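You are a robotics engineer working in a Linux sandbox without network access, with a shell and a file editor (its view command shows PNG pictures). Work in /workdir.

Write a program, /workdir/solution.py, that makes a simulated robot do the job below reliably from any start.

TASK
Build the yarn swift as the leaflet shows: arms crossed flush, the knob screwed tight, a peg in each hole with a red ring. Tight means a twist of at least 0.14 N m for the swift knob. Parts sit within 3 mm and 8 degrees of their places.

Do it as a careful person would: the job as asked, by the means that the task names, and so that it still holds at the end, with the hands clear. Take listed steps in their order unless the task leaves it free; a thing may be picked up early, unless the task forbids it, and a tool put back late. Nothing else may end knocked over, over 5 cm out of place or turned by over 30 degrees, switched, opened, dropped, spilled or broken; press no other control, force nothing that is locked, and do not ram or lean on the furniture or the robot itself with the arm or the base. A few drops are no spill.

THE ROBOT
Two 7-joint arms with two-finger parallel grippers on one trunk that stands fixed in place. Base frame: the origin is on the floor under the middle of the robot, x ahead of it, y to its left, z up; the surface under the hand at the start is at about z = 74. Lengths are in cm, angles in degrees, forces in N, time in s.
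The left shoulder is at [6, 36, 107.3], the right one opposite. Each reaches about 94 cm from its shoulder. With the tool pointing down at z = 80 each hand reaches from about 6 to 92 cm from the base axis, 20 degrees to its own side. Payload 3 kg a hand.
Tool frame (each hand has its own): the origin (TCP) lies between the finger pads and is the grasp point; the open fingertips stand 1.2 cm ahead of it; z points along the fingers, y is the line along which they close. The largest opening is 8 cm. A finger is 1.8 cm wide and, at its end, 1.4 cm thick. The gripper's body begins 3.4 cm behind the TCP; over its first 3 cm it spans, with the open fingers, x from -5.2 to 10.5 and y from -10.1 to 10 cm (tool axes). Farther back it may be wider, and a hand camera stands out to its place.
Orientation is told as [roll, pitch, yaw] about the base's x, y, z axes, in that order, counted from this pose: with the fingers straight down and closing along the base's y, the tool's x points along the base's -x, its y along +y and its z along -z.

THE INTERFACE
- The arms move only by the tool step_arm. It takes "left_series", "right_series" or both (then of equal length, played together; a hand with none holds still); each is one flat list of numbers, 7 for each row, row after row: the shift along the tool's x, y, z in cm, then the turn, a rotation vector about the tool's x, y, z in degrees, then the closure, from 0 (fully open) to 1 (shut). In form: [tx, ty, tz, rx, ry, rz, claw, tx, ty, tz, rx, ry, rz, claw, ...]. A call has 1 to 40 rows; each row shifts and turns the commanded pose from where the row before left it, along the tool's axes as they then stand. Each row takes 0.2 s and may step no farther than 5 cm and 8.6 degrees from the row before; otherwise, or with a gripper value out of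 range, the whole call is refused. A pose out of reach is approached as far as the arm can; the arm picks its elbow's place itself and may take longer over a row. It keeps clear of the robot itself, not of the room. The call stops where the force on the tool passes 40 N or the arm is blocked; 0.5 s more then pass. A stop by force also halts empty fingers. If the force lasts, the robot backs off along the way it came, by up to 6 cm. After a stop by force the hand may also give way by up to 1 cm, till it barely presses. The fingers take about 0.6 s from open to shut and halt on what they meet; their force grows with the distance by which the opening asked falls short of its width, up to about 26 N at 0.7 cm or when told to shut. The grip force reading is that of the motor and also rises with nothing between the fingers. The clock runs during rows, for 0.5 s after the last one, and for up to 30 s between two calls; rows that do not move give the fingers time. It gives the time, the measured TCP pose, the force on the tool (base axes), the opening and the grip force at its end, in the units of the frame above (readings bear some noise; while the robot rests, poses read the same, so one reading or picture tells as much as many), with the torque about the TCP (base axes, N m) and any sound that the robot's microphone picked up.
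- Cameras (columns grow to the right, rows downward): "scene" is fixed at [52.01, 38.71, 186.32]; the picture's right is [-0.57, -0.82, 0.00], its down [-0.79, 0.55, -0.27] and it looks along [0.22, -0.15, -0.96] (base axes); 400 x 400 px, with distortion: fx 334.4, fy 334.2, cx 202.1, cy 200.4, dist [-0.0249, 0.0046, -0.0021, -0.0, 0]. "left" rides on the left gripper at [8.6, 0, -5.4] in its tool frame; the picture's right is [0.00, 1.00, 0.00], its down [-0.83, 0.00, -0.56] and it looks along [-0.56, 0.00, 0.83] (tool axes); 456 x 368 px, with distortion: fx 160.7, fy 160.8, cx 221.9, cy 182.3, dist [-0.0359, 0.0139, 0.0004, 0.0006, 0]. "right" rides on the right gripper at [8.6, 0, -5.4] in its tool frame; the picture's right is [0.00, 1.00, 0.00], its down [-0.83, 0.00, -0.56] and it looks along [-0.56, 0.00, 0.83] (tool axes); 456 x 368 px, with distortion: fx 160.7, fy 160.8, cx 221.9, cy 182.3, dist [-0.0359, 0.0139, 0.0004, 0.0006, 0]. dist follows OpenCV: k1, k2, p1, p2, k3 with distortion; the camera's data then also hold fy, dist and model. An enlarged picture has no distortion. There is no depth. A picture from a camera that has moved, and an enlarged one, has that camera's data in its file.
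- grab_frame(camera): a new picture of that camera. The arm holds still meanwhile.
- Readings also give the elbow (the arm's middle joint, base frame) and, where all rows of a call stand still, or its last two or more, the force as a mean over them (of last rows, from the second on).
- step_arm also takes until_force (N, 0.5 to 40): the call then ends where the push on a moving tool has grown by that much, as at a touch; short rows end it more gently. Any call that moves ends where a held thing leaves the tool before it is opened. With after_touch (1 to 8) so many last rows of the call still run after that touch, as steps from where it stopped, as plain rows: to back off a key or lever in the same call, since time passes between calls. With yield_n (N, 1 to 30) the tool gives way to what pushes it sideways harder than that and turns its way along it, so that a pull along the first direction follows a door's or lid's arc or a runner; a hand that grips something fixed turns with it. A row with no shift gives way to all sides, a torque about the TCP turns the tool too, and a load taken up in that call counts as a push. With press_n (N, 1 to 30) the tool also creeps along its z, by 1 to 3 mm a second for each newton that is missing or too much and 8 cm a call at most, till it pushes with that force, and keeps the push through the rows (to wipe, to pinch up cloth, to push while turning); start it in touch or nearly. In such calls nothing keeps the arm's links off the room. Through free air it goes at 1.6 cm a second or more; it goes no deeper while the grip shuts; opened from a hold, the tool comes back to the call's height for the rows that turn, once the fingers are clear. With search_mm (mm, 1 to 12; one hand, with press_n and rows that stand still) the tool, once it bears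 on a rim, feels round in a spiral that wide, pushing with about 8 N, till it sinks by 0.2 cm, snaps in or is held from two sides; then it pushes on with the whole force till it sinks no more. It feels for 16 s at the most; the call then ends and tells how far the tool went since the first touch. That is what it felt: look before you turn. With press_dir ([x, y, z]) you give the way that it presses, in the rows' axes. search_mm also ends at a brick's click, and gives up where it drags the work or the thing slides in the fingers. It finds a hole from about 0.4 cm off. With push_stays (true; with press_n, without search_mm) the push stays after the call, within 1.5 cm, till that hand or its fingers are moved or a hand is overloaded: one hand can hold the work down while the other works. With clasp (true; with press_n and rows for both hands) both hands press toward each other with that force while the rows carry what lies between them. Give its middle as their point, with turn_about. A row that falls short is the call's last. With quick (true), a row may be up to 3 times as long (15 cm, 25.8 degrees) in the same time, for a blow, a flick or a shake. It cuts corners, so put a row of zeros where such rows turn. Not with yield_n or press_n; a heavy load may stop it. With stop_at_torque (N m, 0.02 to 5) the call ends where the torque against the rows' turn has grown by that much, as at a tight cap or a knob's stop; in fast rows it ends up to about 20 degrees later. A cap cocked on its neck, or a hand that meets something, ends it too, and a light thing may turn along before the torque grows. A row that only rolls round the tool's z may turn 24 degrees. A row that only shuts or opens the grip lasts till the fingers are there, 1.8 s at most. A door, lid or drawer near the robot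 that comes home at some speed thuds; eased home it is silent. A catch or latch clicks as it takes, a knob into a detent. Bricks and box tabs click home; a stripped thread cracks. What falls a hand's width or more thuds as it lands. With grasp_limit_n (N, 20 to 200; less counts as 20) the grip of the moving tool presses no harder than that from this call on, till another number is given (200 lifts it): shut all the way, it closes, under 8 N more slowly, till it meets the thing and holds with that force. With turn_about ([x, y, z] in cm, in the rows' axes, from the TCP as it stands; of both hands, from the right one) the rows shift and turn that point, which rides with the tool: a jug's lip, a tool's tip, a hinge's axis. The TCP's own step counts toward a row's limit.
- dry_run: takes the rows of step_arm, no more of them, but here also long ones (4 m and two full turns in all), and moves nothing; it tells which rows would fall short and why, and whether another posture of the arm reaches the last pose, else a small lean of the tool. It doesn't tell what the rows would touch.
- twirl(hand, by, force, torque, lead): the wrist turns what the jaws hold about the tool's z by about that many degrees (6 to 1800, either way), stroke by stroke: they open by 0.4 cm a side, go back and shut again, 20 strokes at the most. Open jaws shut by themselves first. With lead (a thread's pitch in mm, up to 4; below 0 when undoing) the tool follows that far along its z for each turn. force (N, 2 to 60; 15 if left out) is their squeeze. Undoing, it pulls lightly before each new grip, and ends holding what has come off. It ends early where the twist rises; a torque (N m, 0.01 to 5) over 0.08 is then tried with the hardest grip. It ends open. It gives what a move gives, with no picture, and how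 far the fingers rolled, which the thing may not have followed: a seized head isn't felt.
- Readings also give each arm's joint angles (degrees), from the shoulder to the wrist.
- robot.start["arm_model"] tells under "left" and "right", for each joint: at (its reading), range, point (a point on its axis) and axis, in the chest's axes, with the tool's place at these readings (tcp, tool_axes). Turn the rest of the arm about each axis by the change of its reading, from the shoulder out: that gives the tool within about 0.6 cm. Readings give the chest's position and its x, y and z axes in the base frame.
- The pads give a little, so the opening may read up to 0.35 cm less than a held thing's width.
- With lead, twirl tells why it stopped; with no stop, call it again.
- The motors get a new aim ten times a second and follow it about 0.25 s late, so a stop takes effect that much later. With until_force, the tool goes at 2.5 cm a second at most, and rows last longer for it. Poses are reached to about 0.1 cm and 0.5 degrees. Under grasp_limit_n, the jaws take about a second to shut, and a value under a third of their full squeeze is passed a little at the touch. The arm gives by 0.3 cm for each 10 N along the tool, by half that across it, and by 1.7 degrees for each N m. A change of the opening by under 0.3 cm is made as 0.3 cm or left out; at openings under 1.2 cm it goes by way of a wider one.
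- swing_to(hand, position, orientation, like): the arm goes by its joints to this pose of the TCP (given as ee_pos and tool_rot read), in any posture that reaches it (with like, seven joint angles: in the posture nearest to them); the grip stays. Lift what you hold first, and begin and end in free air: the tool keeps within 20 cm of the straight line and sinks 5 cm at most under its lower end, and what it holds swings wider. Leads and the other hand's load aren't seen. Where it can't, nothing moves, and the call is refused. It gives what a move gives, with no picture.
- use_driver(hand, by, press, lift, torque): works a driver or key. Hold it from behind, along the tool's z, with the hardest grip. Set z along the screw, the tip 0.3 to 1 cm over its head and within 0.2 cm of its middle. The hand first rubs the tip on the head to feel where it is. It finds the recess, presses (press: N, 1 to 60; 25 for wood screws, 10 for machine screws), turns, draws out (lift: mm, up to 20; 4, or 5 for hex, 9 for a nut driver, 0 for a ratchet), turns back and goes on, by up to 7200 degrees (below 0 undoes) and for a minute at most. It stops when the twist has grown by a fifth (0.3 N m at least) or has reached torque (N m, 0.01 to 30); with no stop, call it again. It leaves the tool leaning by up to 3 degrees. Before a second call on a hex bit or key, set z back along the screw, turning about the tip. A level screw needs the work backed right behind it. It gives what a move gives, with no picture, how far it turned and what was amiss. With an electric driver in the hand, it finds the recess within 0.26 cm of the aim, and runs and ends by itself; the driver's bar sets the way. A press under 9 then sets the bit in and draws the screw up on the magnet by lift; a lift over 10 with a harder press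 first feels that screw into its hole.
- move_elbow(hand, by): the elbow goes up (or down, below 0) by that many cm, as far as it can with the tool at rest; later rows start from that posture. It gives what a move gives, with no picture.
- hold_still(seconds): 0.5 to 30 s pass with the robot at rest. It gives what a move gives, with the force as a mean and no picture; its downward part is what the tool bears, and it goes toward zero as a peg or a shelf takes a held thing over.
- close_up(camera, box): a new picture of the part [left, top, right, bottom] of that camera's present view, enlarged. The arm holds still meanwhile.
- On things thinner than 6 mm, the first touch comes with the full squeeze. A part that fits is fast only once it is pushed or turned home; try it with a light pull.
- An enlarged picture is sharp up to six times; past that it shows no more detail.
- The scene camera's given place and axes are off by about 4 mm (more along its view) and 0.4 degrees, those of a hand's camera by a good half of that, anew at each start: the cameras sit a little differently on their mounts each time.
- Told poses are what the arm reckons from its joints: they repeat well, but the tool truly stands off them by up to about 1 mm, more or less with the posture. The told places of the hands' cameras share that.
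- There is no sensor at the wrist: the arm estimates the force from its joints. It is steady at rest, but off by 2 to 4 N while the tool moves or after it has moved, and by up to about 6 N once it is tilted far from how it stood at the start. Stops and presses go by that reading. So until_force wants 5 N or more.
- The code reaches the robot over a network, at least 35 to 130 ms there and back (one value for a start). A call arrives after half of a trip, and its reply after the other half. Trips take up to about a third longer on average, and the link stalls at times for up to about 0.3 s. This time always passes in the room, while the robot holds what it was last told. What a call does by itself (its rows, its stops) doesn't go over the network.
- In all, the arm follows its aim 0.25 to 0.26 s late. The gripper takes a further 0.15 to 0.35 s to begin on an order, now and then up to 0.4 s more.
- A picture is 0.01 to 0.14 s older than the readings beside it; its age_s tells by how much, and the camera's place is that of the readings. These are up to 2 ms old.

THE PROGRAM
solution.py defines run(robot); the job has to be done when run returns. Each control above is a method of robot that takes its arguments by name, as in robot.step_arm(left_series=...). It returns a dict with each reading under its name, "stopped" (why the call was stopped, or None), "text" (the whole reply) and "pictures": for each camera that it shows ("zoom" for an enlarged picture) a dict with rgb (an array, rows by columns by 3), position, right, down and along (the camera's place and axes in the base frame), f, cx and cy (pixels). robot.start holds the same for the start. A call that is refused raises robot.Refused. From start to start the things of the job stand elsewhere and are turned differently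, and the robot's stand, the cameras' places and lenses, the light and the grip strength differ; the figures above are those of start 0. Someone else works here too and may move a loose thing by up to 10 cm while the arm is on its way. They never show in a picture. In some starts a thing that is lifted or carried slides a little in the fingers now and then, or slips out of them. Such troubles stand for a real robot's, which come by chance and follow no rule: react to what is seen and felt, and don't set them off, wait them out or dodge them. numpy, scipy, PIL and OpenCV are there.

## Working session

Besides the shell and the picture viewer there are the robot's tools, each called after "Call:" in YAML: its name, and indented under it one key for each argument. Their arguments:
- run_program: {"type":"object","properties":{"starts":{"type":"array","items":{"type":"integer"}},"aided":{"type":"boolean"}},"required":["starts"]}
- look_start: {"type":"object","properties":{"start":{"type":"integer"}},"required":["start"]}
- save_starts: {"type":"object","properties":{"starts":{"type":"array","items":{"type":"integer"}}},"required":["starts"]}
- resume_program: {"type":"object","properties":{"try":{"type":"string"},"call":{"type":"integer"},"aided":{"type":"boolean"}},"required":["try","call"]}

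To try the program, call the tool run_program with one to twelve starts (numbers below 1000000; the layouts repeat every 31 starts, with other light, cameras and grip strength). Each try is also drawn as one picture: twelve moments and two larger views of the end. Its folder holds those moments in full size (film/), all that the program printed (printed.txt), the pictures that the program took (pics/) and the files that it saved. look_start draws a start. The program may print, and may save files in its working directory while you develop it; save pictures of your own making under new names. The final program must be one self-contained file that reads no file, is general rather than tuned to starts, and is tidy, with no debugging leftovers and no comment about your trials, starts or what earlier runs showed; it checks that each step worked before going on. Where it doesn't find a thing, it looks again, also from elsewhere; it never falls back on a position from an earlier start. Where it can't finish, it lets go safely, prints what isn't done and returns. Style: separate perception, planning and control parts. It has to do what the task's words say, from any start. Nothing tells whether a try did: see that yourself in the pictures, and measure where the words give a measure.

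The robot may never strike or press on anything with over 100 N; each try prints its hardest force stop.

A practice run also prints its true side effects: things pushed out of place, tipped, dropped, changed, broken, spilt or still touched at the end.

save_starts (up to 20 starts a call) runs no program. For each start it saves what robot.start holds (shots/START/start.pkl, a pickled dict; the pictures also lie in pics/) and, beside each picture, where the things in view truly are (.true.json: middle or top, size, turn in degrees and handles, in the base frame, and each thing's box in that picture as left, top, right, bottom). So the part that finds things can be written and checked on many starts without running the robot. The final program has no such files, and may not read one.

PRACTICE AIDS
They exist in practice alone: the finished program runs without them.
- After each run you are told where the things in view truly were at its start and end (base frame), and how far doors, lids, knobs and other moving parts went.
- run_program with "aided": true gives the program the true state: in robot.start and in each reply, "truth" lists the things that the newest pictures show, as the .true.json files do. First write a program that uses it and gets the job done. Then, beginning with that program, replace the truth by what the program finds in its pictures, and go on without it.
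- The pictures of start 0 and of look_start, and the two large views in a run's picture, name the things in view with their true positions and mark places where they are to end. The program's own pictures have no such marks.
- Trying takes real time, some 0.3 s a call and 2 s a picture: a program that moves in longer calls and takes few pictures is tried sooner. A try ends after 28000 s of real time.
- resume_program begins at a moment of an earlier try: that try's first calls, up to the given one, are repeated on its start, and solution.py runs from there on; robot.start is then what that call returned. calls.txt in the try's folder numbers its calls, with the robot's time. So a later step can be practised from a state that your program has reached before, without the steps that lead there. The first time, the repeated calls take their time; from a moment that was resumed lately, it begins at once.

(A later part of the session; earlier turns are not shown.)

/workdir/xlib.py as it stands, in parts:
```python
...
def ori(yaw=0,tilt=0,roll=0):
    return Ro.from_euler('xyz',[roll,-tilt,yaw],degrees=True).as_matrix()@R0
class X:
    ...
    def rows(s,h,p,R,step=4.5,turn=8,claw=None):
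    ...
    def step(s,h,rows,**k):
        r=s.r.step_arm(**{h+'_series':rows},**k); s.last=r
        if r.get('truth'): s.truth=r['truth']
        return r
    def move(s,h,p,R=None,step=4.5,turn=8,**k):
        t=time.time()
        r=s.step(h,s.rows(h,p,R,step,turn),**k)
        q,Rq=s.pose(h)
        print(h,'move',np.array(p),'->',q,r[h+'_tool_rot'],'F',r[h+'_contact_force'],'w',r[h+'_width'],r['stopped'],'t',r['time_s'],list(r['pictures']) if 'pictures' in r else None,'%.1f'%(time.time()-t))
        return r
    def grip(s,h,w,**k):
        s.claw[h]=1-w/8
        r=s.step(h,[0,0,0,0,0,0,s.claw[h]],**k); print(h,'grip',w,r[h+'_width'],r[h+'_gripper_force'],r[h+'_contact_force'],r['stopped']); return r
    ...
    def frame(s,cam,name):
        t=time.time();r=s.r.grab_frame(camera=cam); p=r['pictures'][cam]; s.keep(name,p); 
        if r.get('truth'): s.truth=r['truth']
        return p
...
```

View /tmp/a.png

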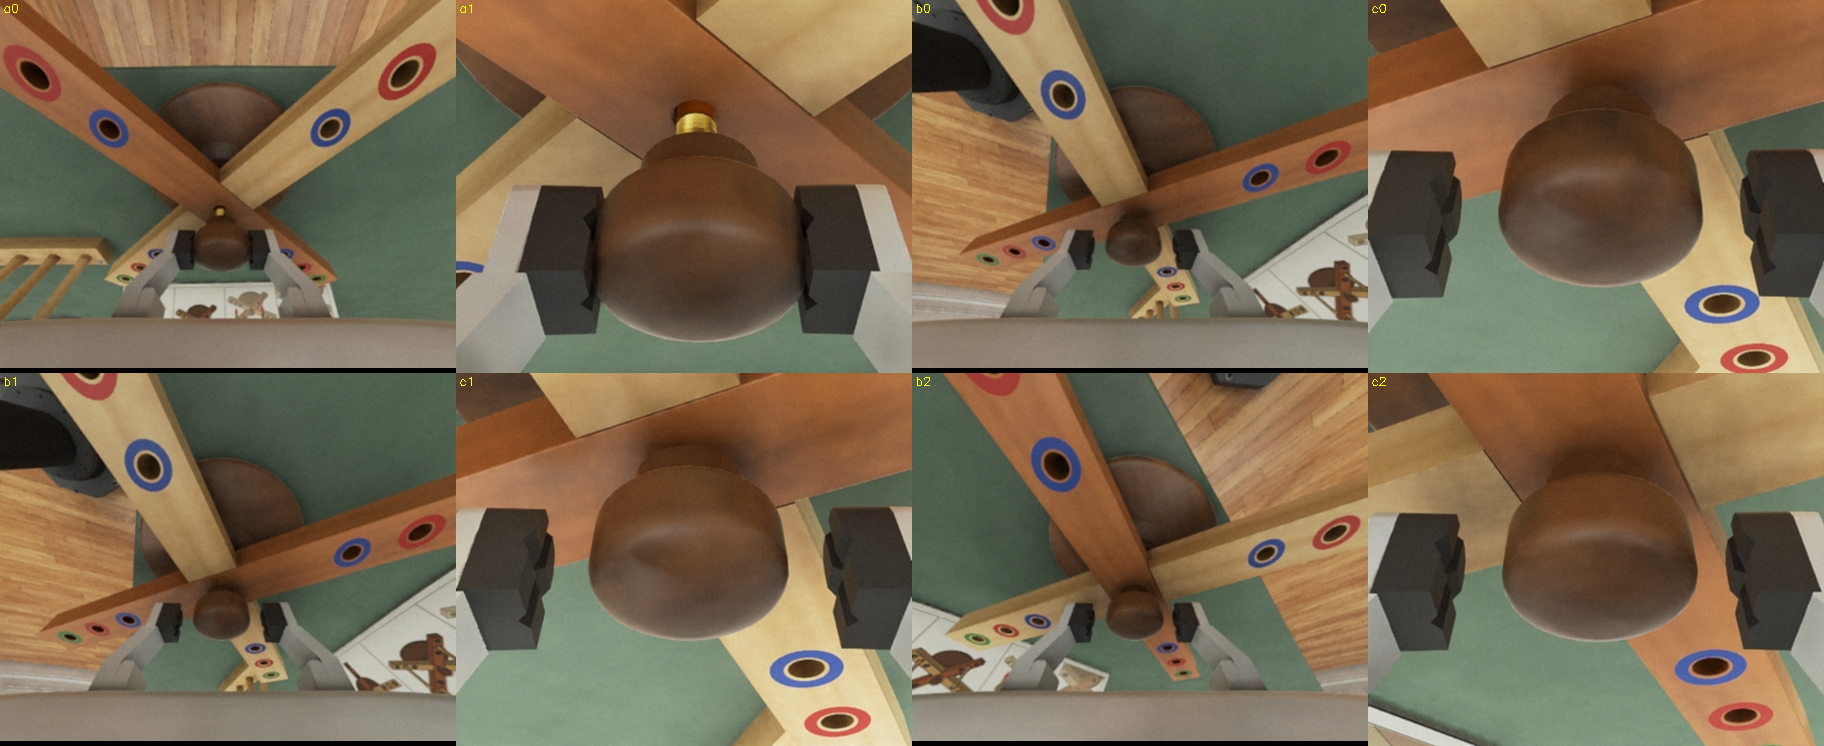

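```bash
cd /workdir; cat > e5.py <<'E'
def run(robot):
    x=X(robot); x.claw['left']=1-5/8; x.claw['right']=1-5.1/8
    def tr(peg=False):
        x.frame('scene','s'); print([(t['name'][:8],t['centre'],t['yaw'],t['tilt']) for t in x.truth if ('peg' in t['name'])==peg and 'leaf' not in t['name']])
    def show(r): print(r['right_ee_pos'],r['right_tool_rot'],r['right_contact_force'],r['right_wrist_torque'],r['right_width'],[l for l in r['text'].split('\n') if not l.startswith(('left','chest','right'))])
    h='right'
    x.move(h,[66.1,10.2,83.2],ori(60))
    x.grip(h,0)
    for i in range(4):
        r=x.step(h,[0,0,0.008,0,0,20,1]*3,stop_at_torque=0.08); show(r)
        if r['stopped']: break
    tr()
    x.grip(h,5)
    x.move(h,[66.1,10.2,83.2],ori(60))
    for i in range(3):
        r=x.step(h,[0,0,0,0,0,4,x.claw[h]]); show(r)
    x.grip(h,0)
    for i in range(12):
        r=x.step(h,[0,0,0,0,0,4,1]*2); show(r)
    tr()
    r=x.step(h,[0,0,0,0,0,0,1]*5,press_n=12); show(r)
    for i in range(12):
        r=x.step(h,[0,0,0,0,0,4,1],press_n=12); show(r)
        if i%4==3: tr()
E
cat xlib.py e5.py > solution.py
```

```text
(no output)
```

Call:
resume_program:
  try: "007_start3"
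  call: 102
  aided: true

```text
start 3: the program ran to its end; ended at 267 s after 39 calls; force stops 0; side effects: swift knob is still touched; picture: runs/008_start3/film.png
truly, at the start (base frame, cm): swift foot middle [76.6, 20.9, 78.2], turned 26.0 degrees; bearing ring middle [72.4, -4.3, 74.5], turned -37.0 degrees; lower swift arm middle [77.1, 38.8, 75.0], turned -4.0 degrees; upper swift arm middle [81.2, 59.4, 75.0], turned -141.0 degrees; skein peg middle [81.0, -11.0, 79.9], turned -90.0 degrees; skein peg middle [81.0, -16.0, 79.9], turned -90.0 degrees; skein peg middle [81.0, -21.0, 79.9], turned -90.0 degrees; skein peg middle [81.0, -26.0, 79.9], turned -90.0 degrees; swift knob middle [71.0, -15.8, 75.3], turned 123.0 degrees
truly, at the end (base frame, cm): swift foot middle [66.2, 10.2, 78.2], turned 24.0 degrees; lower swift arm middle [66.2, 10.2, 80.0], turned -48.0 degrees; upper swift arm middle [66.2, 10.2, 80.0], turned -138.0 degrees; skein peg middle [81.0, -11.0, 79.9], turned -90.0 degrees; skein peg middle [81.0, -16.0, 79.9], turned -90.0 degrees; skein peg middle [81.0, -21.0, 79.9], turned -90.0 degrees; skein peg middle [81.0, -26.0, 79.9], turned -90.0 degrees; swift knob middle [66.2, 10.2, 82.6], turned -89.0 degrees; leaflet middle [102.4, 11.1, 87.3], turned -87.0 degrees
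, 83.17] [0.2, 0.2, -16.2] [-0.2, -1.2, -1.1] [0.08, -0.04, 0.17] 3.31 ['time_s: 251.4']
[66.09, 10.22, 83.17] [0.2, 0.2, -23.9] [0.2, -1.7, -0.2] [0.26, 0.08, 0.03] 3.31 ['time_s: 252.4']
[66.09, 10.23, 83.17] [0.2, 0.2, -32.0] [1.0, -1.1, -0.4] [0.11, 0.07, 0.22] 3.31 ['time_s: 253.4']
[66.09, 10.23, 83.16] [0.2, 0.2, -40.0] [1.7, -1.1, -0.3] [0.17, 0.37, 0.02] 3.31 ['time_s: 254.4']
[66.09, 10.21, 83.19] [0.1, 0.2, -48.0] [1.0, -1.6, -0.5] [0.18, 0.04, 0.03] 3.31 ['time_s: 255.3']
[('swift fo', [66.1, 10.2, 78.2], 24.0, 0), ('lower sw', [66.1, 10.2, 80.0], -48.0, 0), ('upper sw', [66.2, 10.1, 80.0], -138.0, 0), ('swift kn', [66.1, 10.2, 82.6], -44.0, 0)]
[66.1, 10.22, 83.19] [0.2, 0.2, -48.0] [-4.1, -5.4, 11.3] [0.09, 0.17, 0.01] 3.31 ['time_s: 257.0']
[66.11, 10.22, 83.19] [0.2, 0.2, -52.1] [-2.8, -2.8, 10.7] [-0.02, 0.35, 0.06] 3.3 ['time_s: 257.8']
[66.11, 10.22, 83.18] [0.3, 0.2, -56.1] [-4.7, -2.8, 11.7] [0.0, 0.07, -0.03] 3.31 ['time_s: 258.6']
[66.12, 10.23, 83.17] [0.2, 0.0, -60.0] [-5.3, -5.4, 12.2] [0.13, 0.14, 0.19] 3.3 ['time_s: 259.4']
[66.12, 10.23, 83.17] [0.2, 0.2, -64.3] [-4.3, -3.6, 12.6] [0.12, 0.15, 0.12] 3.3 ['time_s: 260.1']
[('swift fo', [66.1, 10.2, 78.2], 24.0, 0), ('lower sw', [66.2, 10.2, 80.0], -48.0, 0), ('upper sw', [66.2, 10.2, 80.0], -138.0, 0), ('swift kn', [66.1, 10.2, 82.6], -60.0, 0)]
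[66.13, 10.24, 83.16] [0.2, -0.1, -68.2] [-4.2, -3.8, 11.3] [0.08, 0.24, 0.06] 3.3 ['time_s: 261.1']
[66.14, 10.23, 83.15] [0.1, 0.2, -72.0] [-3.0, -2.5, 10.9] [0.02, 0.3, 0.09] 3.3 ['time_s: 261.8']
[66.14, 10.23, 83.15] [0.2, 0.3, -76.1] [-3.3, -2.3, 11.6] [0.05, 0.24, 0.11] 3.3 ['time_s: 262.6']
[66.15, 10.25, 83.1] [0.2, 0.2, -80.0] [-3.6, -3.1, 11.8] [0.12, 0.38, 0.18] 3.3 ['time_s: 263.4']
[('swift fo', [66.1, 10.2, 78.2], 24.0, 0), ('lower sw', [66.2, 10.2, 80.0], -48.0, 0), ('upper sw', [66.2, 10.2, 80.0], -138.0, 0), ('swift kn', [66.1, 10.2, 82.6], -75.0, 0)]
[66.16, 10.25, 83.09] [0.1, 0.4, -83.9] [-4.2, -3.6, 11.4] [0.17, 0.17, 0.17] 3.3 ['time_s: 264.3']
[66.16, 10.25, 83.08] [0.3, 0.4, -87.9] [-1.3, -2.2, 10.4] [0.13, 0.2, 0.09] 3.3 ['time_s: 265.1']
[66.17, 10.27, 83.05] [-0.1, 0.2, -92.2] [-4.4, -4.8, 12.5] [0.24, 0.03, 0.14] 3.3 ['time_s: 265.9']
[66.16, 10.28, 83.02] [0.3, 0.1, -96.0] [-0.8, -3.3, 12.2] [0.24, 0.14, -0.01] 3.29 ['time_s: 266.7']
[('swift fo', [66.2, 10.2, 78.2], 24.0, 0), ('lower sw', [66.2, 10.2, 80.0], -48.0, 0), ('upper sw', [66.2, 10.2, 80.0], -138.0, 0), ('swift kn', [66.2, 10.2, 82.6], -89.0, 0)]
```

```bash
cd /workdir; cut -c1-330 runs/008_start3/printed.txt
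```

```text
right move [66.1 10.2 83.2] -> [66.16 10.15 83.29] [0.0, 0.1, 60.2] F [0.0, -0.8, -0.7] w 5.12 None t 234.8 [] 1.8
right grip 0 3.3 35.8 [0.1, -0.4, -0.5] None
[66.15, 10.16, 83.29] [0.0, 0.1, 56.6] [0.8, 0.7, -0.2] [-0.02, 0.13, 0.16] 3.3 ['time_s: 237.4', 'stopped in row 2 (right hand): the torque grew by the amount asked; the commanded pose is now the measured one']
[('swift fo', [66.1, 10.1, 78.2], 24.0, 0), ('lower sw', [66.2, 10.1, 80.0], -48.0, 0), ('upper sw', [66.2, 10.1, 80.0], -138.0, 0), ('swift kn', [66.1, 10.1, 82.6], 52.0, 0)]
right grip 5 4.99 0.1 [1.0, -0.1, -0.6] None
right move [66.1 10.2 83.2] -> [66.15 10.18 83.17] [0.0, 0.1, 59.9] F [1.3, -1.4, -0.2] w 4.99 None t 239.4 [] 0.4
[66.15, 10.14, 83.26] [0.0, 0.1, 56.0] [1.1, -1.1, 0.3] [0.07, 0.22, 0.13] 4.99 ['time_s: 240.2']
[66.14, 10.25, 83.23] [0.0, 0.1, 51.8] [0.5, -0.9, 1.0] [0.11, 0.14, 0.13] 4.99 ['time_s: 241.0']
[66.1, 10.23, 83.19] [0.1, 0.1, 47.7] [0.4, -1.0, -0.4] [0.18, 0.14, 0.1] 4.99 ['time_s: 241.8']
right grip 0 3.31 35.8 [0.3, -0.8, -0.4] None
[66.1, 10.19, 83.2] [0.1, 0.1, 39.9] [-0.5, -1.3, -1.0] [0.21, -0.07, 0.03] 3.31 ['time_s: 244.4']
[66.09, 10.19, 83.19] [0.1, 0.1, 31.7] [-0.3, -0.4, 0.0] [0.1, 0.15, 0.09] 3.31 ['time_s: 245.4']
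[66.09, 10.19, 83.19] [0.1, 0.1, 23.8] [0.6, -0.8, -0.6] [0.07, 0.14, 0.0] 3.31 ['time_s: 246.4']
[66.09, 10.2, 83.19] [0.1, 0.1, 15.8] [0.2, -0.4, 0.0] [-0.01, 0.09, 0.06] 3.31 ['time_s: 247.5']
[66.09, 10.2, 83.18] [0.1, 0.1, 7.8] [-0.6, -0.2, -0.6] [0.14, 0.09, 0.11] 3.31 ['time_s: 248.5']
[66.09, 10.21, 83.18] [0.2, 0.1, -0.2] [1.2, -0.4, -1.1] [0.03, 0.27, 0.03] 3.31 ['time_s: 249.4']
[66.09, 10.21, 83.18] [0.2, 0.2, -8.2] [0.8, -1.6, -0.2] [0.18, 0.1, 0.15] 3.31 ['time_s: 250.4']
[66.09, 10.22, 83.17] [0.2, 0.2, -16.2] [-0.2, -1.2, -1.1] [0.08, -0.04, 0.17] 3.31 ['time_s: 251.4']
[66.09, 10.22, 83.17] [0.2, 0.2, -23.9] [0.2, -1.7, -0.2] [0.26, 0.08, 0.03] 3.31 ['time_s: 252.4']
[66.09, 10.23, 83.17] [0.2, 0.2, -32.0] [1.0, -1.1, -0.4] [0.11, 0.07, 0.22] 3.31 ['time_s: 253.4']
[66.09, 10.23, 83.16] [0.2, 0.2, -40.0] [1.7, -1.1, -0.3] [0.17, 0.37, 0.02] 3.31 ['time_s: 254.4']
[66.09, 10.21, 83.19] [0.1, 0.2, -48.0] [1.0, -1.6, -0.5] [0.18, 0.04, 0.03] 3.31 ['time_s: 255.3']
[('swift fo', [66.1, 10.2, 78.2], 24.0, 0), ('lower sw', [66.1, 10.2, 80.0], -48.0, 0), ('upper sw', [66.2, 10.1, 80.0], -138.0, 0), ('swift kn', [66.1, 10.2, 82.6], -44.0, 0)]
[66.1, 10.22, 83.19] [0.2, 0.2, -48.0] [-4.1, -5.4, 11.3] [0.09, 0.17, 0.01] 3.31 ['time_s: 257.0']
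[66.11, 10.22, 83.19] [0.2, 0.2, -52.1] [-2.8, -2.8, 10.7] [-0.02, 0.35, 0.06] 3.3 ['time_s: 257.8']
[66.11, 10.22, 83.18] [0.3, 0.2, -56.1] [-4.7, -2.8, 11.7] [0.0, 0.07, -0.03] 3.31 ['time_s: 258.6']
[66.12, 10.23, 83.17] [0.2, 0.0, -60.0] [-5.3, -5.4, 12.2] [0.13, 0.14, 0.19] 3.3 ['time_s: 259.4']
[66.12, 10.23, 83.17] [0.2, 0.2, -64.3] [-4.3, -3.6, 12.6] [0.12, 0.15, 0.12] 3.3 ['time_s: 260.1']
[('swift fo', [66.1, 10.2, 78.2], 24.0, 0), ('lower sw', [66.2, 10.2, 80.0], -48.0, 0), ('upper sw', [66.2, 10.2, 80.0], -138.0, 0), ('swift kn', [66.1, 10.2, 82.6], -60.0, 0)]
[66.13, 10.24, 83.16] [0.2, -0.1, -68.2] [-4.2, -3.8, 11.3] [0.08, 0.24, 0.06] 3.3 ['time_s: 261.1']
[66.14, 10.23, 83.15] [0.1, 0.2, -72.0] [-3.0, -2.5, 10.9] [0.02, 0.3, 0.09] 3.3 ['time_s: 261.8']
[66.14, 10.23, 83.15] [0.2, 0.3, -76.1] [-3.3, -2.3, 11.6] [0.05, 0.24, 0.11] 3.3 ['time_s: 262.6']
[66.15, 10.25, 83.1] [0.2, 0.2, -80.0] [-3.6, -3.1, 11.8] [0.12, 0.38, 0.18] 3.3 ['time_s: 263.4']
[('swift fo', [66.1, 10.2, 78.2], 24.0, 0), ('lower sw', [66.2, 10.2, 80.0], -48.0, 0), ('upper sw', [66.2, 10.2, 80.0], -138.0, 0), ('swift kn', [66.1, 10.2, 82.6], -75.0, 0)]
[66.16, 10.25, 83.09] [0.1, 0.4, -83.9] [-4.2, -3.6, 11.4] [0.17, 0.17, 0.17] 3.3 ['time_s: 264.3']
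[66.16, 10.25, 83.08] [0.3, 0.4, -87.9] [-1.3, -2.2, 10.4] [0.13, 0.2, 0.09] 3.3 ['time_s: 265.1']
[66.17, 10.27, 83.05] [-0.1, 0.2, -92.2] [-4.4, -4.8, 12.5] [0.24, 0.03, 0.14] 3.3 ['time_s: 265.9']
[66.16, 10.28, 83.02] [0.3, 0.1, -96.0] [-0.8, -3.3, 12.2] [0.24, 0.14, -0.01] 3.29 ['time_s: 266.7']
[('swift fo', [66.2, 10.2, 78.2], 24.0, 0), ('lower sw', [66.2, 10.2, 80.0], -48.0, 0), ('upper sw', [66.2, 10.2, 80.0], -138.0, 0), ('swift kn', [66.2, 10.2, 82.6], -89.0, 0)]
```

```bash
cd /workdir; tail -1 runs/008_start3/calls.txt; cat > e6.py <<'E'
def run(robot):
    x=X(robot); x.claw['left']=1-5/8; x.claw['right']=1
    def tr():
        x.frame('scene','s'); print('   ',[(t['name'][:8],t['centre'],t['yaw']) for t in x.truth if t['name'] in('swift foot','swift knob','lower swift arm')])
    def show(r): print(r['right_ee_pos'],r['right_tool_rot'],r['right_contact_force'],r['right_wrist_torque'],r['right_width'],[l for l in r['text'].split('\n') if not l.startswith(('left','chest','right'))])
    def avg(n=8):
        t=time.time()
        v=np.array([(lambda r:r['right_wrist_torque']+r['right_contact_force'])(robot.hold_still(seconds=0.5)) for i in range(n)]); print('   avg',np.round(v.mean(0),3).tolist(),'sd',v.std(0),'%.1f'%(time.time()-t))
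    h='right'
    x.grip(h,5)
    x.move(h,[66.2,10.2,83.2],ori(0),turn=8)
    x.move(h,[66.2,10.2,83.2],ori(100),turn=8)
    x.grip(h,0)
    r=x.step(h,[0,0,0.008,0,0,20,1]*6); show(r); avg(16); tr()
    for i in range(12):
        r=x.step(h,[0,0,0.002,0,0,5,1]*2); show(r); avg(); tr()
E
cat xlib.py e6.py > solution.py
```

```text
141 266.8 s grab_frame
```

Call:
resume_program:
  try: "008_start3"
  call: 141
  aided: true

```text
start 3: the program ran to its end; ended at 414 s after 142 calls; force stops 0; side effects: swift knob is still touched; picture: runs/009_start3/film.png
truly, at the start (base frame, cm): swift foot middle [76.6, 20.9, 78.2], turned 26.0 degrees; bearing ring middle [72.4, -4.3, 74.5], turned -37.0 degrees; lower swift arm middle [77.1, 38.8, 75.0], turned -4.0 degrees; upper swift arm middle [81.2, 59.4, 75.0], turned -141.0 degrees; skein peg middle [81.0, -11.0, 79.9], turned -90.0 degrees; skein peg middle [81.0, -16.0, 79.9], turned -90.0 degrees; skein peg middle [81.0, -21.0, 79.9], turned -90.0 degrees; skein peg middle [81.0, -26.0, 79.9], turned -90.0 degrees; swift knob middle [71.0, -15.8, 75.3], turned 123.0 degrees
truly, at the end (base frame, cm): swift foot middle [66.2, 10.1, 78.2], turned 8.0 degrees; lower swift arm middle [66.2, 10.0, 80.0], turned -61.0 degrees; upper swift arm middle [66.2, 10.0, 80.0], turned -150.0 degrees; skein peg middle [81.0, -11.0, 79.9], turned -90.0 degrees; skein peg middle [81.0, -16.0, 79.9], turned -90.0 degrees; skein peg middle [81.0, -21.0, 79.9], turned -90.0 degrees; skein peg middle [81.0, -26.0, 79.9], turned -90.0 degrees; swift knob middle [66.2, 10.1, 82.5], turned 61.0 degrees; leaflet middle [102.4, 11.1, 87.3], turned -87.0 degrees
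2, 0.2, -70.3] [0.4, -1.3, -0.8] [0.3, 0.06, 0.13] 3.27 ['time_s: 336.1']
   avg [0.295, 0.042, 0.121, 0.138, -1.575, -0.913] sd [0.01 0.01 0.01 0.09 0.12 0.09] 12.2
    [('swift fo', [66.3, 10.0, 78.2], 23.0), ('lower sw', [66.3, 10.0, 80.0], -46.0), ('swift kn', [66.3, 10.0, 82.5], 99.0)]
[66.29, 10.17, 83.12] [-0.2, 0.3, -80.0] [0.4, 0.8, -0.3] [0.2, 0.06, 0.13] 3.27 ['time_s: 345.9']
   avg [0.194, 0.085, 0.122, -0.562, -1.138, -0.138] sd [0.01 0.01 0.01 0.1  0.11 0.07] 12.0
    [('swift fo', [66.3, 10.0, 78.2], 23.0), ('lower sw', [66.3, 10.0, 80.0], -46.0), ('swift kn', [66.3, 10.0, 82.5], 89.0)]
[66.3, 10.17, 83.12] [-0.2, 0.3, -89.9] [1.5, -1.6, -0.7] [0.2, 0.13, 0.16] 3.27 ['time_s: 355.7']
   avg [0.211, 0.121, 0.149, 1.15, -1.225, -0.788] sd [0.01 0.01 0.   0.11 0.12 0.08] 11.4
    [('swift fo', [66.3, 10.0, 78.2], 23.0), ('lower sw', [66.3, 10.0, 80.0], -46.0), ('swift kn', [66.3, 10.0, 82.5], 79.0)]
[66.28, 10.04, 83.09] [-0.2, 0.1, -100.1] [1.0, -3.7, -0.1] [0.19, 0.18, 0.02] 3.27 ['time_s: 365.5']
   avg [0.179, 0.161, -0.001, 1.462, -3.212, -0.075] sd [0.01 0.02 0.01 0.1  0.15 0.13] 11.7
    [('swift fo', [66.3, 10.0, 78.2], 16.0), ('lower sw', [66.3, 9.9, 80.0], -53.0), ('swift kn', [66.3, 10.0, 82.5], 69.0)]
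[66.26, 10.19, 83.07] [-0.3, 0.1, -106.8] [0.8, 0.4, 0.4] [0.0, 0.2, 0.24] 3.27 ['time_s: 376.1']
   avg [-0.15, 0.134, 0.116, 1.512, 0.737, 0.9] sd [0.01 0.02 0.   0.12 0.07 0.09] 13.2
    [('swift fo', [66.3, 10.0, 78.2], 9.0), ('lower sw', [66.3, 10.0, 80.0], -60.0), ('swift kn', [66.3, 10.0, 82.5], 62.0)]
[66.29, 10.1, 83.07] [-0.3, 0.1, -107.3] [0.3, -0.3, 0.5] [0.14, 0.18, 0.09] 3.27 ['time_s: 385.7']
   avg [0.14, 0.167, 0.106, 0.663, 0.125, 0.538] sd [0.01 0.   0.   0.12 0.1  0.07] 12.2
    [('swift fo', [66.3, 10.0, 78.2], 8.0), ('lower sw', [66.3, 10.0, 80.0], -61.0), ('swift kn', [66.3, 10.0, 82.5], 61.0)]
[66.32, 10.08, 83.07] [-0.3, 0.1, -107.3] [0.9, -0.1, 0.3] [0.15, 0.18, 0.09] 3.27 ['time_s: 395.2']
   avg [0.135, 0.161, 0.102, 0.8, -0.112, 0.488] sd [0.01 0.01 0.   0.12 0.12 0.06] 12.2
    [('swift fo', [66.3, 10.0, 78.2], 8.0), ('lower sw', [66.3, 9.9, 80.0], -61.0), ('swift kn', [66.3, 10.0, 82.5], 61.0)]
[66.19, 10.18, 83.06] [-0.3, 0.0, -107.4] [0.4, -0.9, -1.4] [0.14, 0.03, 0.17] 3.27 ['time_s: 405.6']
   avg [0.154, 0.015, 0.169, 0.413, -0.7, -2.2] sd [0.01 0.01 0.01 0.06 0.16 0.09] 13.3
    [('swift fo', [66.2, 10.1, 78.2], 8.0), ('lower sw', [66.2, 10.0, 80.0], -61.0), ('swift kn', [66.2, 10.1, 82.5], 61.0)]
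```

```bash
cd /workdir; cut -c1-230 runs/009_start3/printed.txt
```

```text
right grip 5 4.99 0.0 [-0.2, -0.8, 0.4] None
right move [66.2 10.2 83.2] -> [66.1  10.18 82.41] [-0.1, 0.2, -0.1] F [1.3, -1.0, -1.5] w 4.99 None t 271.6 [] 2.3
right move [66.2 10.2 83.2] -> [66.3  10.09 83.17] [0.2, 0.0, 100.0] F [0.4, -1.0, -1.5] w 4.99 None t 274.8 [] 1.6
right grip 0 3.29 36.4 [-0.8, -1.6, 0.8] None
[66.25, 10.18, 83.18] [0.0, -0.1, -20.2] [0.4, 0.2, 0.7] [0.03, 0.12, 0.0] 3.29 ['time_s: 278.4']
   avg [-0.022, 0.14, 0.041, 0.619, -0.356, 1.144] sd [0.02 0.01 0.01 0.23 0.34 0.31] 31.4
    [('swift fo', [66.3, 10.1, 78.2], 23.0), ('lower sw', [66.3, 10.1, 80.0], -46.0), ('swift kn', [66.3, 10.1, 82.5], 150.0)]
[66.24, 10.17, 83.14] [-0.2, 0.1, -30.2] [2.3, -0.1, -1.8] [0.02, 0.33, 0.0] 3.29 ['time_s: 296.9']
   avg [-0.064, 0.385, 0.02, 1.812, 0.338, -2.238] sd [0.01 0.01 0.01 0.2  0.14 0.09] 16.1
    [('swift fo', [66.3, 10.1, 78.2], 23.0), ('lower sw', [66.3, 10.1, 80.0], -46.0), ('swift kn', [66.3, 10.1, 82.5], 140.0)]
[66.24, 10.16, 83.13] [-0.1, 0.3, -40.1] [2.2, 0.3, -0.2] [0.02, 0.42, 0.23] 3.29 ['time_s: 306.6']
   avg [0.081, 0.45, 0.23, 2.088, -0.575, 0.112] sd [0.02 0.02 0.01 0.29 0.31 0.24] 16.4
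    [('swift fo', [66.3, 10.1, 78.2], 23.0), ('lower sw', [66.3, 10.1, 80.0], -46.0), ('swift kn', [66.3, 10.1, 82.5], 129.0)]
[66.25, 10.15, 83.13] [-0.1, 0.2, -49.9] [-0.9, -1.1, 0.1] [0.12, -0.08, 0.05] 3.29 ['time_s: 316.4']
   avg [0.106, -0.085, 0.04, -0.9, -1.2, 0.05] sd [0.01 0.01 0.01 0.09 0.07 0.07] 12.0
    [('swift fo', [66.3, 10.1, 78.2], 23.0), ('lower sw', [66.3, 10.0, 80.0], -46.0), ('swift kn', [66.3, 10.1, 82.5], 119.0)]
[66.27, 10.18, 83.13] [-0.2, 0.2, -59.9] [0.4, -1.9, -1.6] [0.13, 0.03, 0.1] 3.27 ['time_s: 326.2']
   avg [0.159, 0.041, 0.099, 0.137, -1.7, -1.562] sd [0.01 0.01 0.01 0.07 0.1  0.09] 11.5
    [('swift fo', [66.3, 10.0, 78.2], 23.0), ('lower sw', [66.3, 10.0, 80.0], -46.0), ('swift kn', [66.3, 10.0, 82.5], 109.0)]
[66.28, 10.19, 83.13] [-0.2, 0.2, -70.3] [0.4, -1.3, -0.8] [0.3, 0.06, 0.13] 3.27 ['time_s: 336.1']
   avg [0.295, 0.042, 0.121, 0.138, -1.575, -0.913] sd [0.01 0.01 0.01 0.09 0.12 0.09] 12.2
    [('swift fo', [66.3, 10.0, 78.2], 23.0), ('lower sw', [66.3, 10.0, 80.0], -46.0), ('swift kn', [66.3, 10.0, 82.5], 99.0)]
[66.29, 10.17, 83.12] [-0.2, 0.3, -80.0] [0.4, 0.8, -0.3] [0.2, 0.06, 0.13] 3.27 ['time_s: 345.9']
   avg [0.194, 0.085, 0.122, -0.562, -1.138, -0.138] sd [0.01 0.01 0.01 0.1  0.11 0.07] 12.0
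    [('swift fo', [66.3, 10.0, 78.2], 23.0), ('lower sw', [66.3, 10.0, 80.0], -46.0), ('swift kn', [66.3, 10.0, 82.5], 89.0)]
[66.3, 10.17, 83.12] [-0.2, 0.3, -89.9] [1.5, -1.6, -0.7] [0.2, 0.13, 0.16] 3.27 ['time_s: 355.7']
   avg [0.211, 0.121, 0.149, 1.15, -1.225, -0.788] sd [0.01 0.01 0.   0.11 0.12 0.08] 11.4
    [('swift fo', [66.3, 10.0, 78.2], 23.0), ('lower sw', [66.3, 10.0, 80.0], -46.0), ('swift kn', [66.3, 10.0, 82.5], 79.0)]
[66.28, 10.04, 83.09] [-0.2, 0.1, -100.1] [1.0, -3.7, -0.1] [0.19, 0.18, 0.02] 3.27 ['time_s: 365.5']
   avg [0.179, 0.161, -0.001, 1.462, -3.212, -0.075] sd [0.01 0.02 0.01 0.1  0.15 0.13] 11.7
    [('swift fo', [66.3, 10.0, 78.2], 16.0), ('lower sw', [66.3, 9.9, 80.0], -53.0), ('swift kn', [66.3, 10.0, 82.5], 69.0)]
[66.26, 10.19, 83.07] [-0.3, 0.1, -106.8] [0.8, 0.4, 0.4] [0.0, 0.2, 0.24] 3.27 ['time_s: 376.1']
   avg [-0.15, 0.134, 0.116, 1.512, 0.737, 0.9] sd [0.01 0.02 0.   0.12 0.07 0.09] 13.2
    [('swift fo', [66.3, 10.0, 78.2], 9.0), ('lower sw', [66.3, 10.0, 80.0], -60.0), ('swift kn', [66.3, 10.0, 82.5], 62.0)]
[66.29, 10.1, 83.07] [-0.3, 0.1, -107.3] [0.3, -0.3, 0.5] [0.14, 0.18, 0.09] 3.27 ['time_s: 385.7']
   avg [0.14, 0.167, 0.106, 0.663, 0.125, 0.538] sd [0.01 0.   0.   0.12 0.1  0.07] 12.2
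    [('swift fo', [66.3, 10.0, 78.2], 8.0), ('lower sw', [66.3, 10.0, 80.0], -61.0), ('swift kn', [66.3, 10.0, 82.5], 61.0)]
[66.32, 10.08, 83.07] [-0.3, 0.1, -107.3] [0.9, -0.1, 0.3] [0.15, 0.18, 0.09] 3.27 ['time_s: 395.2']
   avg [0.135, 0.161, 0.102, 0.8, -0.112, 0.488] sd [0.01 0.01 0.   0.12 0.12 0.06] 12.2
    [('swift fo', [66.3, 10.0, 78.2], 8.0), ('lower sw', [66.3, 9.9, 80.0], -61.0), ('swift kn', [66.3, 10.0, 82.5], 61.0)]
[66.19, 10.18, 83.06] [-0.3, 0.0, -107.4] [0.4, -0.9, -1.4] [0.14, 0.03, 0.17] 3.27 ['time_s: 405.6']
   avg [0.154, 0.015, 0.169, 0.413, -0.7, -2.2] sd [0.01 0.01 0.01 0.06 0.16 0.09] 13.3
    [('swift fo', [66.2, 10.1, 78.2], 8.0), ('lower sw', [66.2, 10.0, 80.0], -61.0), ('swift kn', [66.2, 10.1, 82.5], 61.0)]
```

```bash
cd /workdir; tail -1 runs/009_start3/calls.txt; cat > e7.py <<'E'
def run(robot):
    x=X(robot); x.claw['left']=1-5/8; x.claw['right']=1
    def tr():
        x.frame('scene','s'); T={t['name']:t for t in x.truth}; print('   foot',T['swift foot']['yaw'],'knob',T['swift knob']['yaw'],T['swift knob']['centre'],'rel',(T['swift knob']['yaw']-T['swift foot']['yaw'])%360,'arm',T['lower swift arm']['yaw'])
    def show(r,tag=''): x.last=r; print(tag,r['right_ee_pos'],r['right_tool_rot'],r['right_contact_force'],r['right_wrist_torque'],r['right_width'],[l for l in r['text'].split('\n') if not l.startswith(('left','chest','right'))])
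    h='right'
    for F in (0,4,8,12,16,22,30):
        print('F',F)
        x.grip(h,5)
        x.move(h,[66.2,10.1,83.2],ori(20),turn=8)
        show(x.step(h,x.rows(h,[66.2,10.1,83.2],ori(20))),'open')
        x.grip(h,0); show(robot.hold_still(seconds=0.5),'shut')
        k=dict(press_n=F,push_stays=True) if F else {}
        if F: show(x.step(h,[0,0,0,0,0,0,1]*5,**k),'press')
        show(x.step(h,[0,0,0,0,0,4,1]*10,**k),'turned')
        show(robot.hold_still(seconds=0.5),'still'); tr()
        x.claw[h]=1-5/8
        show(x.step(h,[0,0,0,0,0,0,x.claw[h]]),'let go')
        show(robot.hold_still(seconds=0.5),'still'); tr()
E
cat xlib.py e7.py > solution.py
```

```text
283 414.3 s grab_frame
```

Call:
resume_program:
  try: "009_start3"
  call: 283
  aided: true

```text
start 3: the program ran to its end; ended at 512 s after 83 calls; force stops 2, the hardest at 55 N; side effects: swift lower is still touched; swift upper is still touched; picture: runs/010_start3/film.png
truly, at the start (base frame, cm): swift foot middle [76.6, 20.9, 78.2], turned 26.0 degrees; bearing ring middle [72.4, -4.3, 74.5], turned -37.0 degrees; lower swift arm middle [77.1, 38.8, 75.0], turned -4.0 degrees; upper swift arm middle [81.2, 59.4, 75.0], turned -141.0 degrees; skein peg middle [81.0, -11.0, 79.9], turned -90.0 degrees; skein peg middle [81.0, -16.0, 79.9], turned -90.0 degrees; skein peg middle [81.0, -21.0, 79.9], turned -90.0 degrees; skein peg middle [81.0, -26.0, 79.9], turned -90.0 degrees; swift knob middle [71.0, -15.8, 75.3], turned 123.0 degrees
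truly, at the end (base frame, cm): swift foot middle [66.0, 10.3, 78.2], turned -109.0 degrees; lower swift arm middle [66.0, 10.3, 80.0], turned -171.0 degrees; upper swift arm middle [65.9, 10.3, 80.0], turned 99.0 degrees; skein peg middle [81.0, -11.0, 79.9], turned -90.0 degrees; skein peg middle [81.0, -16.0, 79.9], turned -90.0 degrees; skein peg middle [81.0, -21.0, 79.9], turned -90.0 degrees; skein peg middle [81.0, -26.0, 79.9], turned -90.0 degrees; swift knob middle [66.0, 10.3, 82.5], turned -71.0 degrees; leaflet middle [102.4, 11.1, 87.3], turned -87.0 degrees
 [0.4, 0.5, -0.4] [0.1, 0.27, 0.11] 3.25 ['time_s: 489.9', 'stops so far: 1, the hardest at 40 N']
press [66.22, 10.16, 82.85] [0.3, -0.5, 19.8] [-4.0, -1.7, 17.4] [-0.1, 0.08, 0.09] 3.27 ['time_s: 491.5', 'stops so far: 1, the hardest at 40 N']
turned [66.53, 10.19, 82.82] [0.6, -0.1, -18.9] [3.2, -2.0, 22.2] [0.12, 0.22, 0.58] 3.33 ['time_s: 494.1', 'stops so far: 1, the hardest at 40 N']
still [66.52, 10.19, 82.82] [0.7, 0.0, -19.1] [3.5, -2.2, 21.9] [0.16, 0.24, 0.47] 3.33 ['time_s: 495.2', 'stops so far: 1, the hardest at 40 N']
   foot -104.0 knob -66.0 [65.9, 10.4, 82.5] rel 38.0 arm -166.0
let go [66.37, 10.18, 82.24] [0.3, 0.3, -19.3] [-1.4, -0.7, 3.1] [0.03, -0.04, 0.09] 5.03 ['time_s: 496.4', 'stops so far: 2, the hardest at 55 N', 'stopped in row 1 (right hand): the force on the tool passed its limit at 55 N (the readings are from after the stop); the commanded pose is now the measured one']
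still [66.39, 10.18, 82.24] [0.3, 0.2, -19.3] [-0.1, -0.4, 3.4] [-0.01, -0.04, 0.03] 4.72 ['time_s: 497.5', 'stops so far: 2, the hardest at 55 N']
   foot -104.0 knob -66.0 [65.9, 10.4, 82.5] rel 38.0 arm -166.0
F 30
right grip 5 5.03 0.0 [0.1, -0.2, 3.0] None
right move [66.2 10.1 83.2] -> [66.19 10.11 83.12] [0.3, 0.2, 20.2] F [-0.3, -1.2, -0.5] w 5.03 None t 500.4 [] 1.3
open [66.14, 10.04, 83.26] [-0.2, -0.2, 19.6] [0.1, -1.2, -0.9] [0.18, 0.04, 0.17] 5.03 ['time_s: 501.2', 'stops so far: 2, the hardest at 55 N']
right grip 0 3.3 35.7 [-0.7, -2.5, -0.6] None
shut [66.09, 10.08, 83.25] [-0.3, -0.1, 19.6] [-0.5, -2.8, -0.6] [0.26, -0.04, 0.01] 3.3 ['time_s: 504.0', 'stops so far: 2, the hardest at 55 N']
press [66.14, 10.11, 83.24] [-0.5, -0.6, 19.4] [-11.2, -10.1, 29.6] [0.03, -0.04, -0.13] 3.3 ['time_s: 505.5', 'stops so far: 2, the hardest at 55 N']
turned [66.5, 10.16, 82.22] [0.3, -0.6, -19.6] [4.3, -3.4, 22.3] [0.08, 0.23, 0.61] 3.34 ['time_s: 508.1', 'stops so far: 2, the hardest at 55 N']
still [66.5, 10.17, 82.22] [0.3, -0.5, -19.7] [0.3, -4.5, 28.7] [0.04, 0.3, 0.52] 3.34 ['time_s: 509.2', 'stops so far: 2, the hardest at 55 N']
   foot -109.0 knob -71.0 [65.9, 10.3, 82.5] rel 38.0 arm -171.0
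let go [66.52, 10.3, 82.22] [0.3, -0.6, -20.1] [2.3, -0.7, 27.1] [0.18, 0.17, 0.17] 4.79 ['time_s: 510.5', 'stops so far: 2, the hardest at 55 N']
still [66.51, 10.3, 82.22] [0.3, -0.6, -20.2] [2.1, -0.8, 27.1] [0.19, 0.17, 0.14] 4.79 ['time_s: 511.6', 'stops so far: 2, the hardest at 55 N']
   foot -109.0 knob -71.0 [66.0, 10.3, 82.5] rel 38.0 arm -171.0
```

```bash
cd /workdir; cut -c1-230 runs/010_start3/printed.txt | grep -v "^right grip"
```

```text
F 0
right move [66.2 10.1 83.2] -> [66.28 10.2  83.14] [0.1, -0.3, 20.3] F [0.3, -0.8, -0.1] w 4.96 None t 420.1 [] 1.6
open [66.16, 10.08, 83.16] [-0.2, 0.3, 20.0] [-0.4, 0.1, -0.1] [0.12, -0.11, 0.07] 4.96 ['time_s: 420.8']
shut [66.17, 10.1, 83.16] [-0.2, 0.3, 20.0] [-0.2, -0.1, 0.0] [0.08, -0.07, 0.07] 3.29 ['time_s: 423.3']
turned [66.16, 10.04, 83.15] [-0.1, 0.0, -20.0] [0.5, -0.4, 0.5] [0.09, 0.12, 0.29] 3.29 ['time_s: 425.9']
still [66.16, 10.04, 83.15] [-0.1, 0.0, -20.0] [0.5, -0.3, 0.4] [0.09, 0.12, 0.28] 3.29 ['time_s: 427.0']
   foot -26.0 knob 22.0 [66.2, 10.0, 82.5] rel 48.0 arm -95.0
let go [66.17, 10.04, 83.16] [-0.1, 0.0, -20.0] [0.7, -0.5, 0.3] [0.08, 0.1, 0.21] 4.98 ['time_s: 428.2']
still [66.16, 10.04, 83.15] [-0.1, 0.0, -20.0] [0.8, -0.5, 0.4] [0.09, 0.1, 0.21] 4.98 ['time_s: 429.3']
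   foot -26.0 knob 22.0 [66.2, 10.0, 82.5] rel 48.0 arm -95.0
F 4
right move [66.2 10.1 83.2] -> [66.26 10.1  83.21] [-0.2, 0.2, 19.8] F [-0.3, -1.3, -0.9] w 4.98 None t 432.1 [] 0.8
open [66.21, 10.14, 83.26] [0.4, -0.1, 20.3] [0.1, -1.3, -1.1] [0.06, 0.15, 0.05] 4.98 ['time_s: 432.9']
shut [66.17, 10.12, 83.28] [0.2, -0.1, 20.3] [-0.3, -1.4, -1.2] [0.1, 0.09, 0.01] 3.31 ['time_s: 435.6']
press [66.18, 10.12, 83.28] [0.2, -0.1, 20.2] [-1.2, -2.3, 4.2] [0.06, 0.13, 0.0] 3.31 ['time_s: 437.2']
turned [66.17, 10.21, 83.27] [0.1, -0.2, -19.4] [1.3, -0.5, 4.5] [0.3, 0.2, 0.3] 3.25 ['time_s: 439.8']
still [66.17, 10.2, 83.27] [0.0, -0.2, -19.5] [2.0, -0.8, 4.0] [0.24, 0.22, 0.29] 3.25 ['time_s: 440.9']
   foot -46.0 knob -7.0 [66.1, 10.2, 82.5] rel 39.0 arm -114.0
let go [66.14, 10.08, 83.04] [0.2, 0.0, -19.9] [0.2, -1.0, 0.3] [0.24, 0.08, 0.1] 4.96 ['time_s: 442.2']
still [66.14, 10.09, 83.05] [0.2, 0.0, -19.9] [0.0, -1.0, -0.1] [0.23, 0.07, 0.11] 4.96 ['time_s: 443.3']
   foot -46.0 knob -7.0 [66.1, 10.2, 82.5] rel 39.0 arm -114.0
F 8
right move [66.2 10.1 83.2] -> [66.18 10.1  83.21] [0.2, 0.0, 20.3] F [1.2, -1.3, -0.5] w 4.96 None t 445.7 [] 0.7
open [66.25, 10.07, 83.18] [-0.2, -0.2, 19.7] [0.5, -0.6, 0.7] [0.1, 0.23, 0.03] 4.96 ['time_s: 446.5']
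shut [66.23, 10.15, 83.17] [-0.2, -0.2, 19.7] [0.1, 0.3, 1.0] [0.01, 0.17, 0.09] 3.31 ['time_s: 448.8']
press [66.23, 10.15, 83.17] [-0.2, -0.2, 19.6] [-2.3, -1.8, 8.3] [0.01, 0.25, 0.04] 3.31 ['time_s: 450.4']
turned [66.29, 10.11, 83.04] [0.2, -0.5, -19.7] [0.7, -2.8, 7.8] [0.33, 0.26, 0.49] 3.29 ['time_s: 453.0']
still [66.29, 10.12, 83.04] [0.1, -0.5, -19.8] [0.8, -2.9, 7.6] [0.3, 0.27, 0.45] 3.27 ['time_s: 454.0']
   foot -69.0 knob -31.0 [66.2, 10.1, 82.5] rel 38.0 arm -137.0
let go [66.23, 10.1, 82.58] [0.0, 0.0, -20.3] [0.7, -1.3, -0.5] [0.14, 0.05, 0.13] 4.96 ['time_s: 455.3']
still [66.22, 10.11, 82.58] [0.0, 0.0, -20.3] [0.8, -1.2, -0.6] [0.13, 0.06, 0.12] 4.96 ['time_s: 456.4']
   foot -69.0 knob -31.0 [66.2, 10.1, 82.5] rel 38.0 arm -137.0
F 12
right move [66.2 10.1 83.2] -> [66.22 10.14 83.16] [-0.3, -0.2, 20.2] F [-0.9, -0.8, -0.6] w 4.96 None t 459.1 [] 0.7
open [66.17, 10.1, 83.21] [-0.1, 0.3, 19.6] [0.0, -1.4, -1.3] [0.17, 0.07, 0.21] 4.96 ['time_s: 459.8']
shut [66.16, 10.11, 83.18] [-0.1, 0.3, 19.6] [0.8, -1.6, -1.4] [0.19, 0.21, 0.2] 3.29 ['time_s: 462.6']
press [66.17, 10.12, 83.17] [0.0, 0.1, 19.6] [-4.2, -5.1, 11.2] [0.21, 0.23, 0.17] 3.29 ['time_s: 464.2']
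turned [66.28, 10.21, 82.83] [0.4, 0.0, -19.4] [-1.0, -1.6, 11.4] [0.31, -0.09, 0.61] 3.34 ['time_s: 466.8']
still [66.28, 10.21, 82.83] [0.4, 0.0, -19.6] [-1.2, -1.3, 11.5] [0.29, -0.08, 0.51] 3.34 ['time_s: 467.9']
   foot -88.0 knob -50.0 [66.2, 10.2, 82.5] rel 38.0 arm -155.0
let go [66.17, 10.07, 82.24] [0.0, -0.2, -20.0] [-0.5, -1.6, 4.4] [0.2, 0.08, 0.13] 5.04 ['time_s: 469.1']
still [66.17, 10.07, 82.24] [0.0, -0.2, -20.1] [-0.6, -1.6, 4.1] [0.2, 0.08, 0.1] 5.04 ['time_s: 470.2']
   foot -88.0 knob -50.0 [66.2, 10.2, 82.5] rel 38.0 arm -155.0
F 16
right move [66.2 10.1 83.2] -> [66.22 10.16 83.07] [0.3, 0.3, 20.1] F [-0.5, 0.1, -0.9] w 5.04 None t 472.9 [] 1.8
open [66.23, 10.07, 83.17] [0.1, -0.2, 19.9] [0.5, -0.1, -1.0] [0.13, 0.17, 0.15] 5.04 ['time_s: 473.7']
shut [66.21, 10.04, 83.19] [0.0, -0.1, 20.0] [-0.6, 0.5, -1.1] [0.17, -0.04, 0.1] 3.29 ['time_s: 476.4']
press [66.28, 10.09, 83.05] [0.0, -0.4, 20.2] [-6.1, -3.5, 15.3] [0.09, 0.02, 0.27] 3.29 ['time_s: 478.0']
turned [66.5, 10.01, 82.86] [0.0, -0.3, -19.6] [4.1, -2.0, 15.2] [0.02, 0.15, 0.45] 3.31 ['time_s: 480.6']
still [66.5, 10.01, 82.86] [0.1, -0.4, -19.8] [3.8, -2.3, 15.3] [0.07, 0.15, 0.4] 3.3 ['time_s: 481.7']
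   foot -95.0 knob -57.0 [65.9, 10.2, 82.5] rel 38.0 arm -159.0
let go [66.27, 10.06, 82.25] [-0.2, 0.0, -19.9] [-0.3, 0.1, 1.7] [-0.01, 0.06, 0.14] 4.99 ['time_s: 482.8', 'stops so far: 1, the hardest at 40 N', 'stopped in row 1 (right hand): the force on the tool passed its limit at 40 N (th
still [66.27, 10.06, 82.26] [-0.2, 0.0, -19.9] [-0.3, 0.0, 0.8] [-0.01, 0.06, 0.13] 4.99 ['time_s: 483.9', 'stops so far: 1, the hardest at 40 N']
   foot -95.0 knob -57.0 [65.9, 10.2, 82.5] rel 38.0 arm -159.0
F 22
right move [66.2 10.1 83.2] -> [66.24 10.11 83.23] [-0.1, 0.0, 20.0] F [0.4, -0.7, -0.5] w 4.99 None t 486.4 [] 1.4
open [66.14, 10.08, 83.09] [-0.2, 0.1, 19.8] [0.0, -1.0, -0.2] [0.24, 0.1, 0.07] 4.99 ['time_s: 487.2', 'stops so far: 1, the hardest at 40 N']
shut [66.13, 10.12, 83.13] [0.3, -0.1, 19.8] [0.4, 0.5, -0.4] [0.1, 0.27, 0.11] 3.25 ['time_s: 489.9', 'stops so far: 1, the hardest at 40 N']
press [66.22, 10.16, 82.85] [0.3, -0.5, 19.8] [-4.0, -1.7, 17.4] [-0.1, 0.08, 0.09] 3.27 ['time_s: 491.5', 'stops so far: 1, the hardest at 40 N']
turned [66.53, 10.19, 82.82] [0.6, -0.1, -18.9] [3.2, -2.0, 22.2] [0.12, 0.22, 0.58] 3.33 ['time_s: 494.1', 'stops so far: 1, the hardest at 40 N']
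still [66.52, 10.19, 82.82] [0.7, 0.0, -19.1] [3.5, -2.2, 21.9] [0.16, 0.24, 0.47] 3.33 ['time_s: 495.2', 'stops so far: 1, the hardest at 40 N']
   foot -104.0 knob -66.0 [65.9, 10.4, 82.5] rel 38.0 arm -166.0
let go [66.37, 10.18, 82.24] [0.3, 0.3, -19.3] [-1.4, -0.7, 3.1] [0.03, -0.04, 0.09] 5.03 ['time_s: 496.4', 'stops so far: 2, the hardest at 55 N', 'stopped in row 1 (right hand): the force on the tool passed its limit at 55 N (th
still [66.39, 10.18, 82.24] [0.3, 0.2, -19.3] [-0.1, -0.4, 3.4] [-0.01, -0.04, 0.03] 4.72 ['time_s: 497.5', 'stops so far: 2, the hardest at 55 N']
   foot -104.0 knob -66.0 [65.9, 10.4, 82.5] rel 38.0 arm -166.0
F 30
right move [66.2 10.1 83.2] -> [66.19 10.11 83.12] [0.3, 0.2, 20.2] F [-0.3, -1.2, -0.5] w 5.03 None t 500.4 [] 1.3
open [66.14, 10.04, 83.26] [-0.2, -0.2, 19.6] [0.1, -1.2, -0.9] [0.18, 0.04, 0.17] 5.03 ['time_s: 501.2', 'stops so far: 2, the hardest at 55 N']
shut [66.09, 10.08, 83.25] [-0.3, -0.1, 19.6] [-0.5, -2.8, -0.6] [0.26, -0.04, 0.01] 3.3 ['time_s: 504.0', 'stops so far: 2, the hardest at 55 N']
press [66.14, 10.11, 83.24] [-0.5, -0.6, 19.4] [-11.2, -10.1, 29.6] [0.03, -0.04, -0.13] 3.3 ['time_s: 505.5', 'stops so far: 2, the hardest at 55 N']
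turned [66.5, 10.16, 82.22] [0.3, -0.6, -19.6] [4.3, -3.4, 22.3] [0.08, 0.23, 0.61] 3.34 ['time_s: 508.1', 'stops so far: 2, the hardest at 55 N']
still [66.5, 10.17, 82.22] [0.3, -0.5, -19.7] [0.3, -4.5, 28.7] [0.04, 0.3, 0.52] 3.34 ['time_s: 509.2', 'stops so far: 2, the hardest at 55 N']
   foot -109.0 knob -71.0 [65.9, 10.3, 82.5] rel 38.0 arm -171.0
let go [66.52, 10.3, 82.22] [0.3, -0.6, -20.1] [2.3, -0.7, 27.1] [0.18, 0.17, 0.17] 4.79 ['time_s: 510.5', 'stops so far: 2, the hardest at 55 N']
still [66.51, 10.3, 82.22] [0.3, -0.6, -20.2] [2.1, -0.8, 27.1] [0.19, 0.17, 0.14] 4.79 ['time_s: 511.6', 'stops so far: 2, the hardest at 55 N']
   foot -109.0 knob -71.0 [66.0, 10.3, 82.5] rel 38.0 arm -171.0
```

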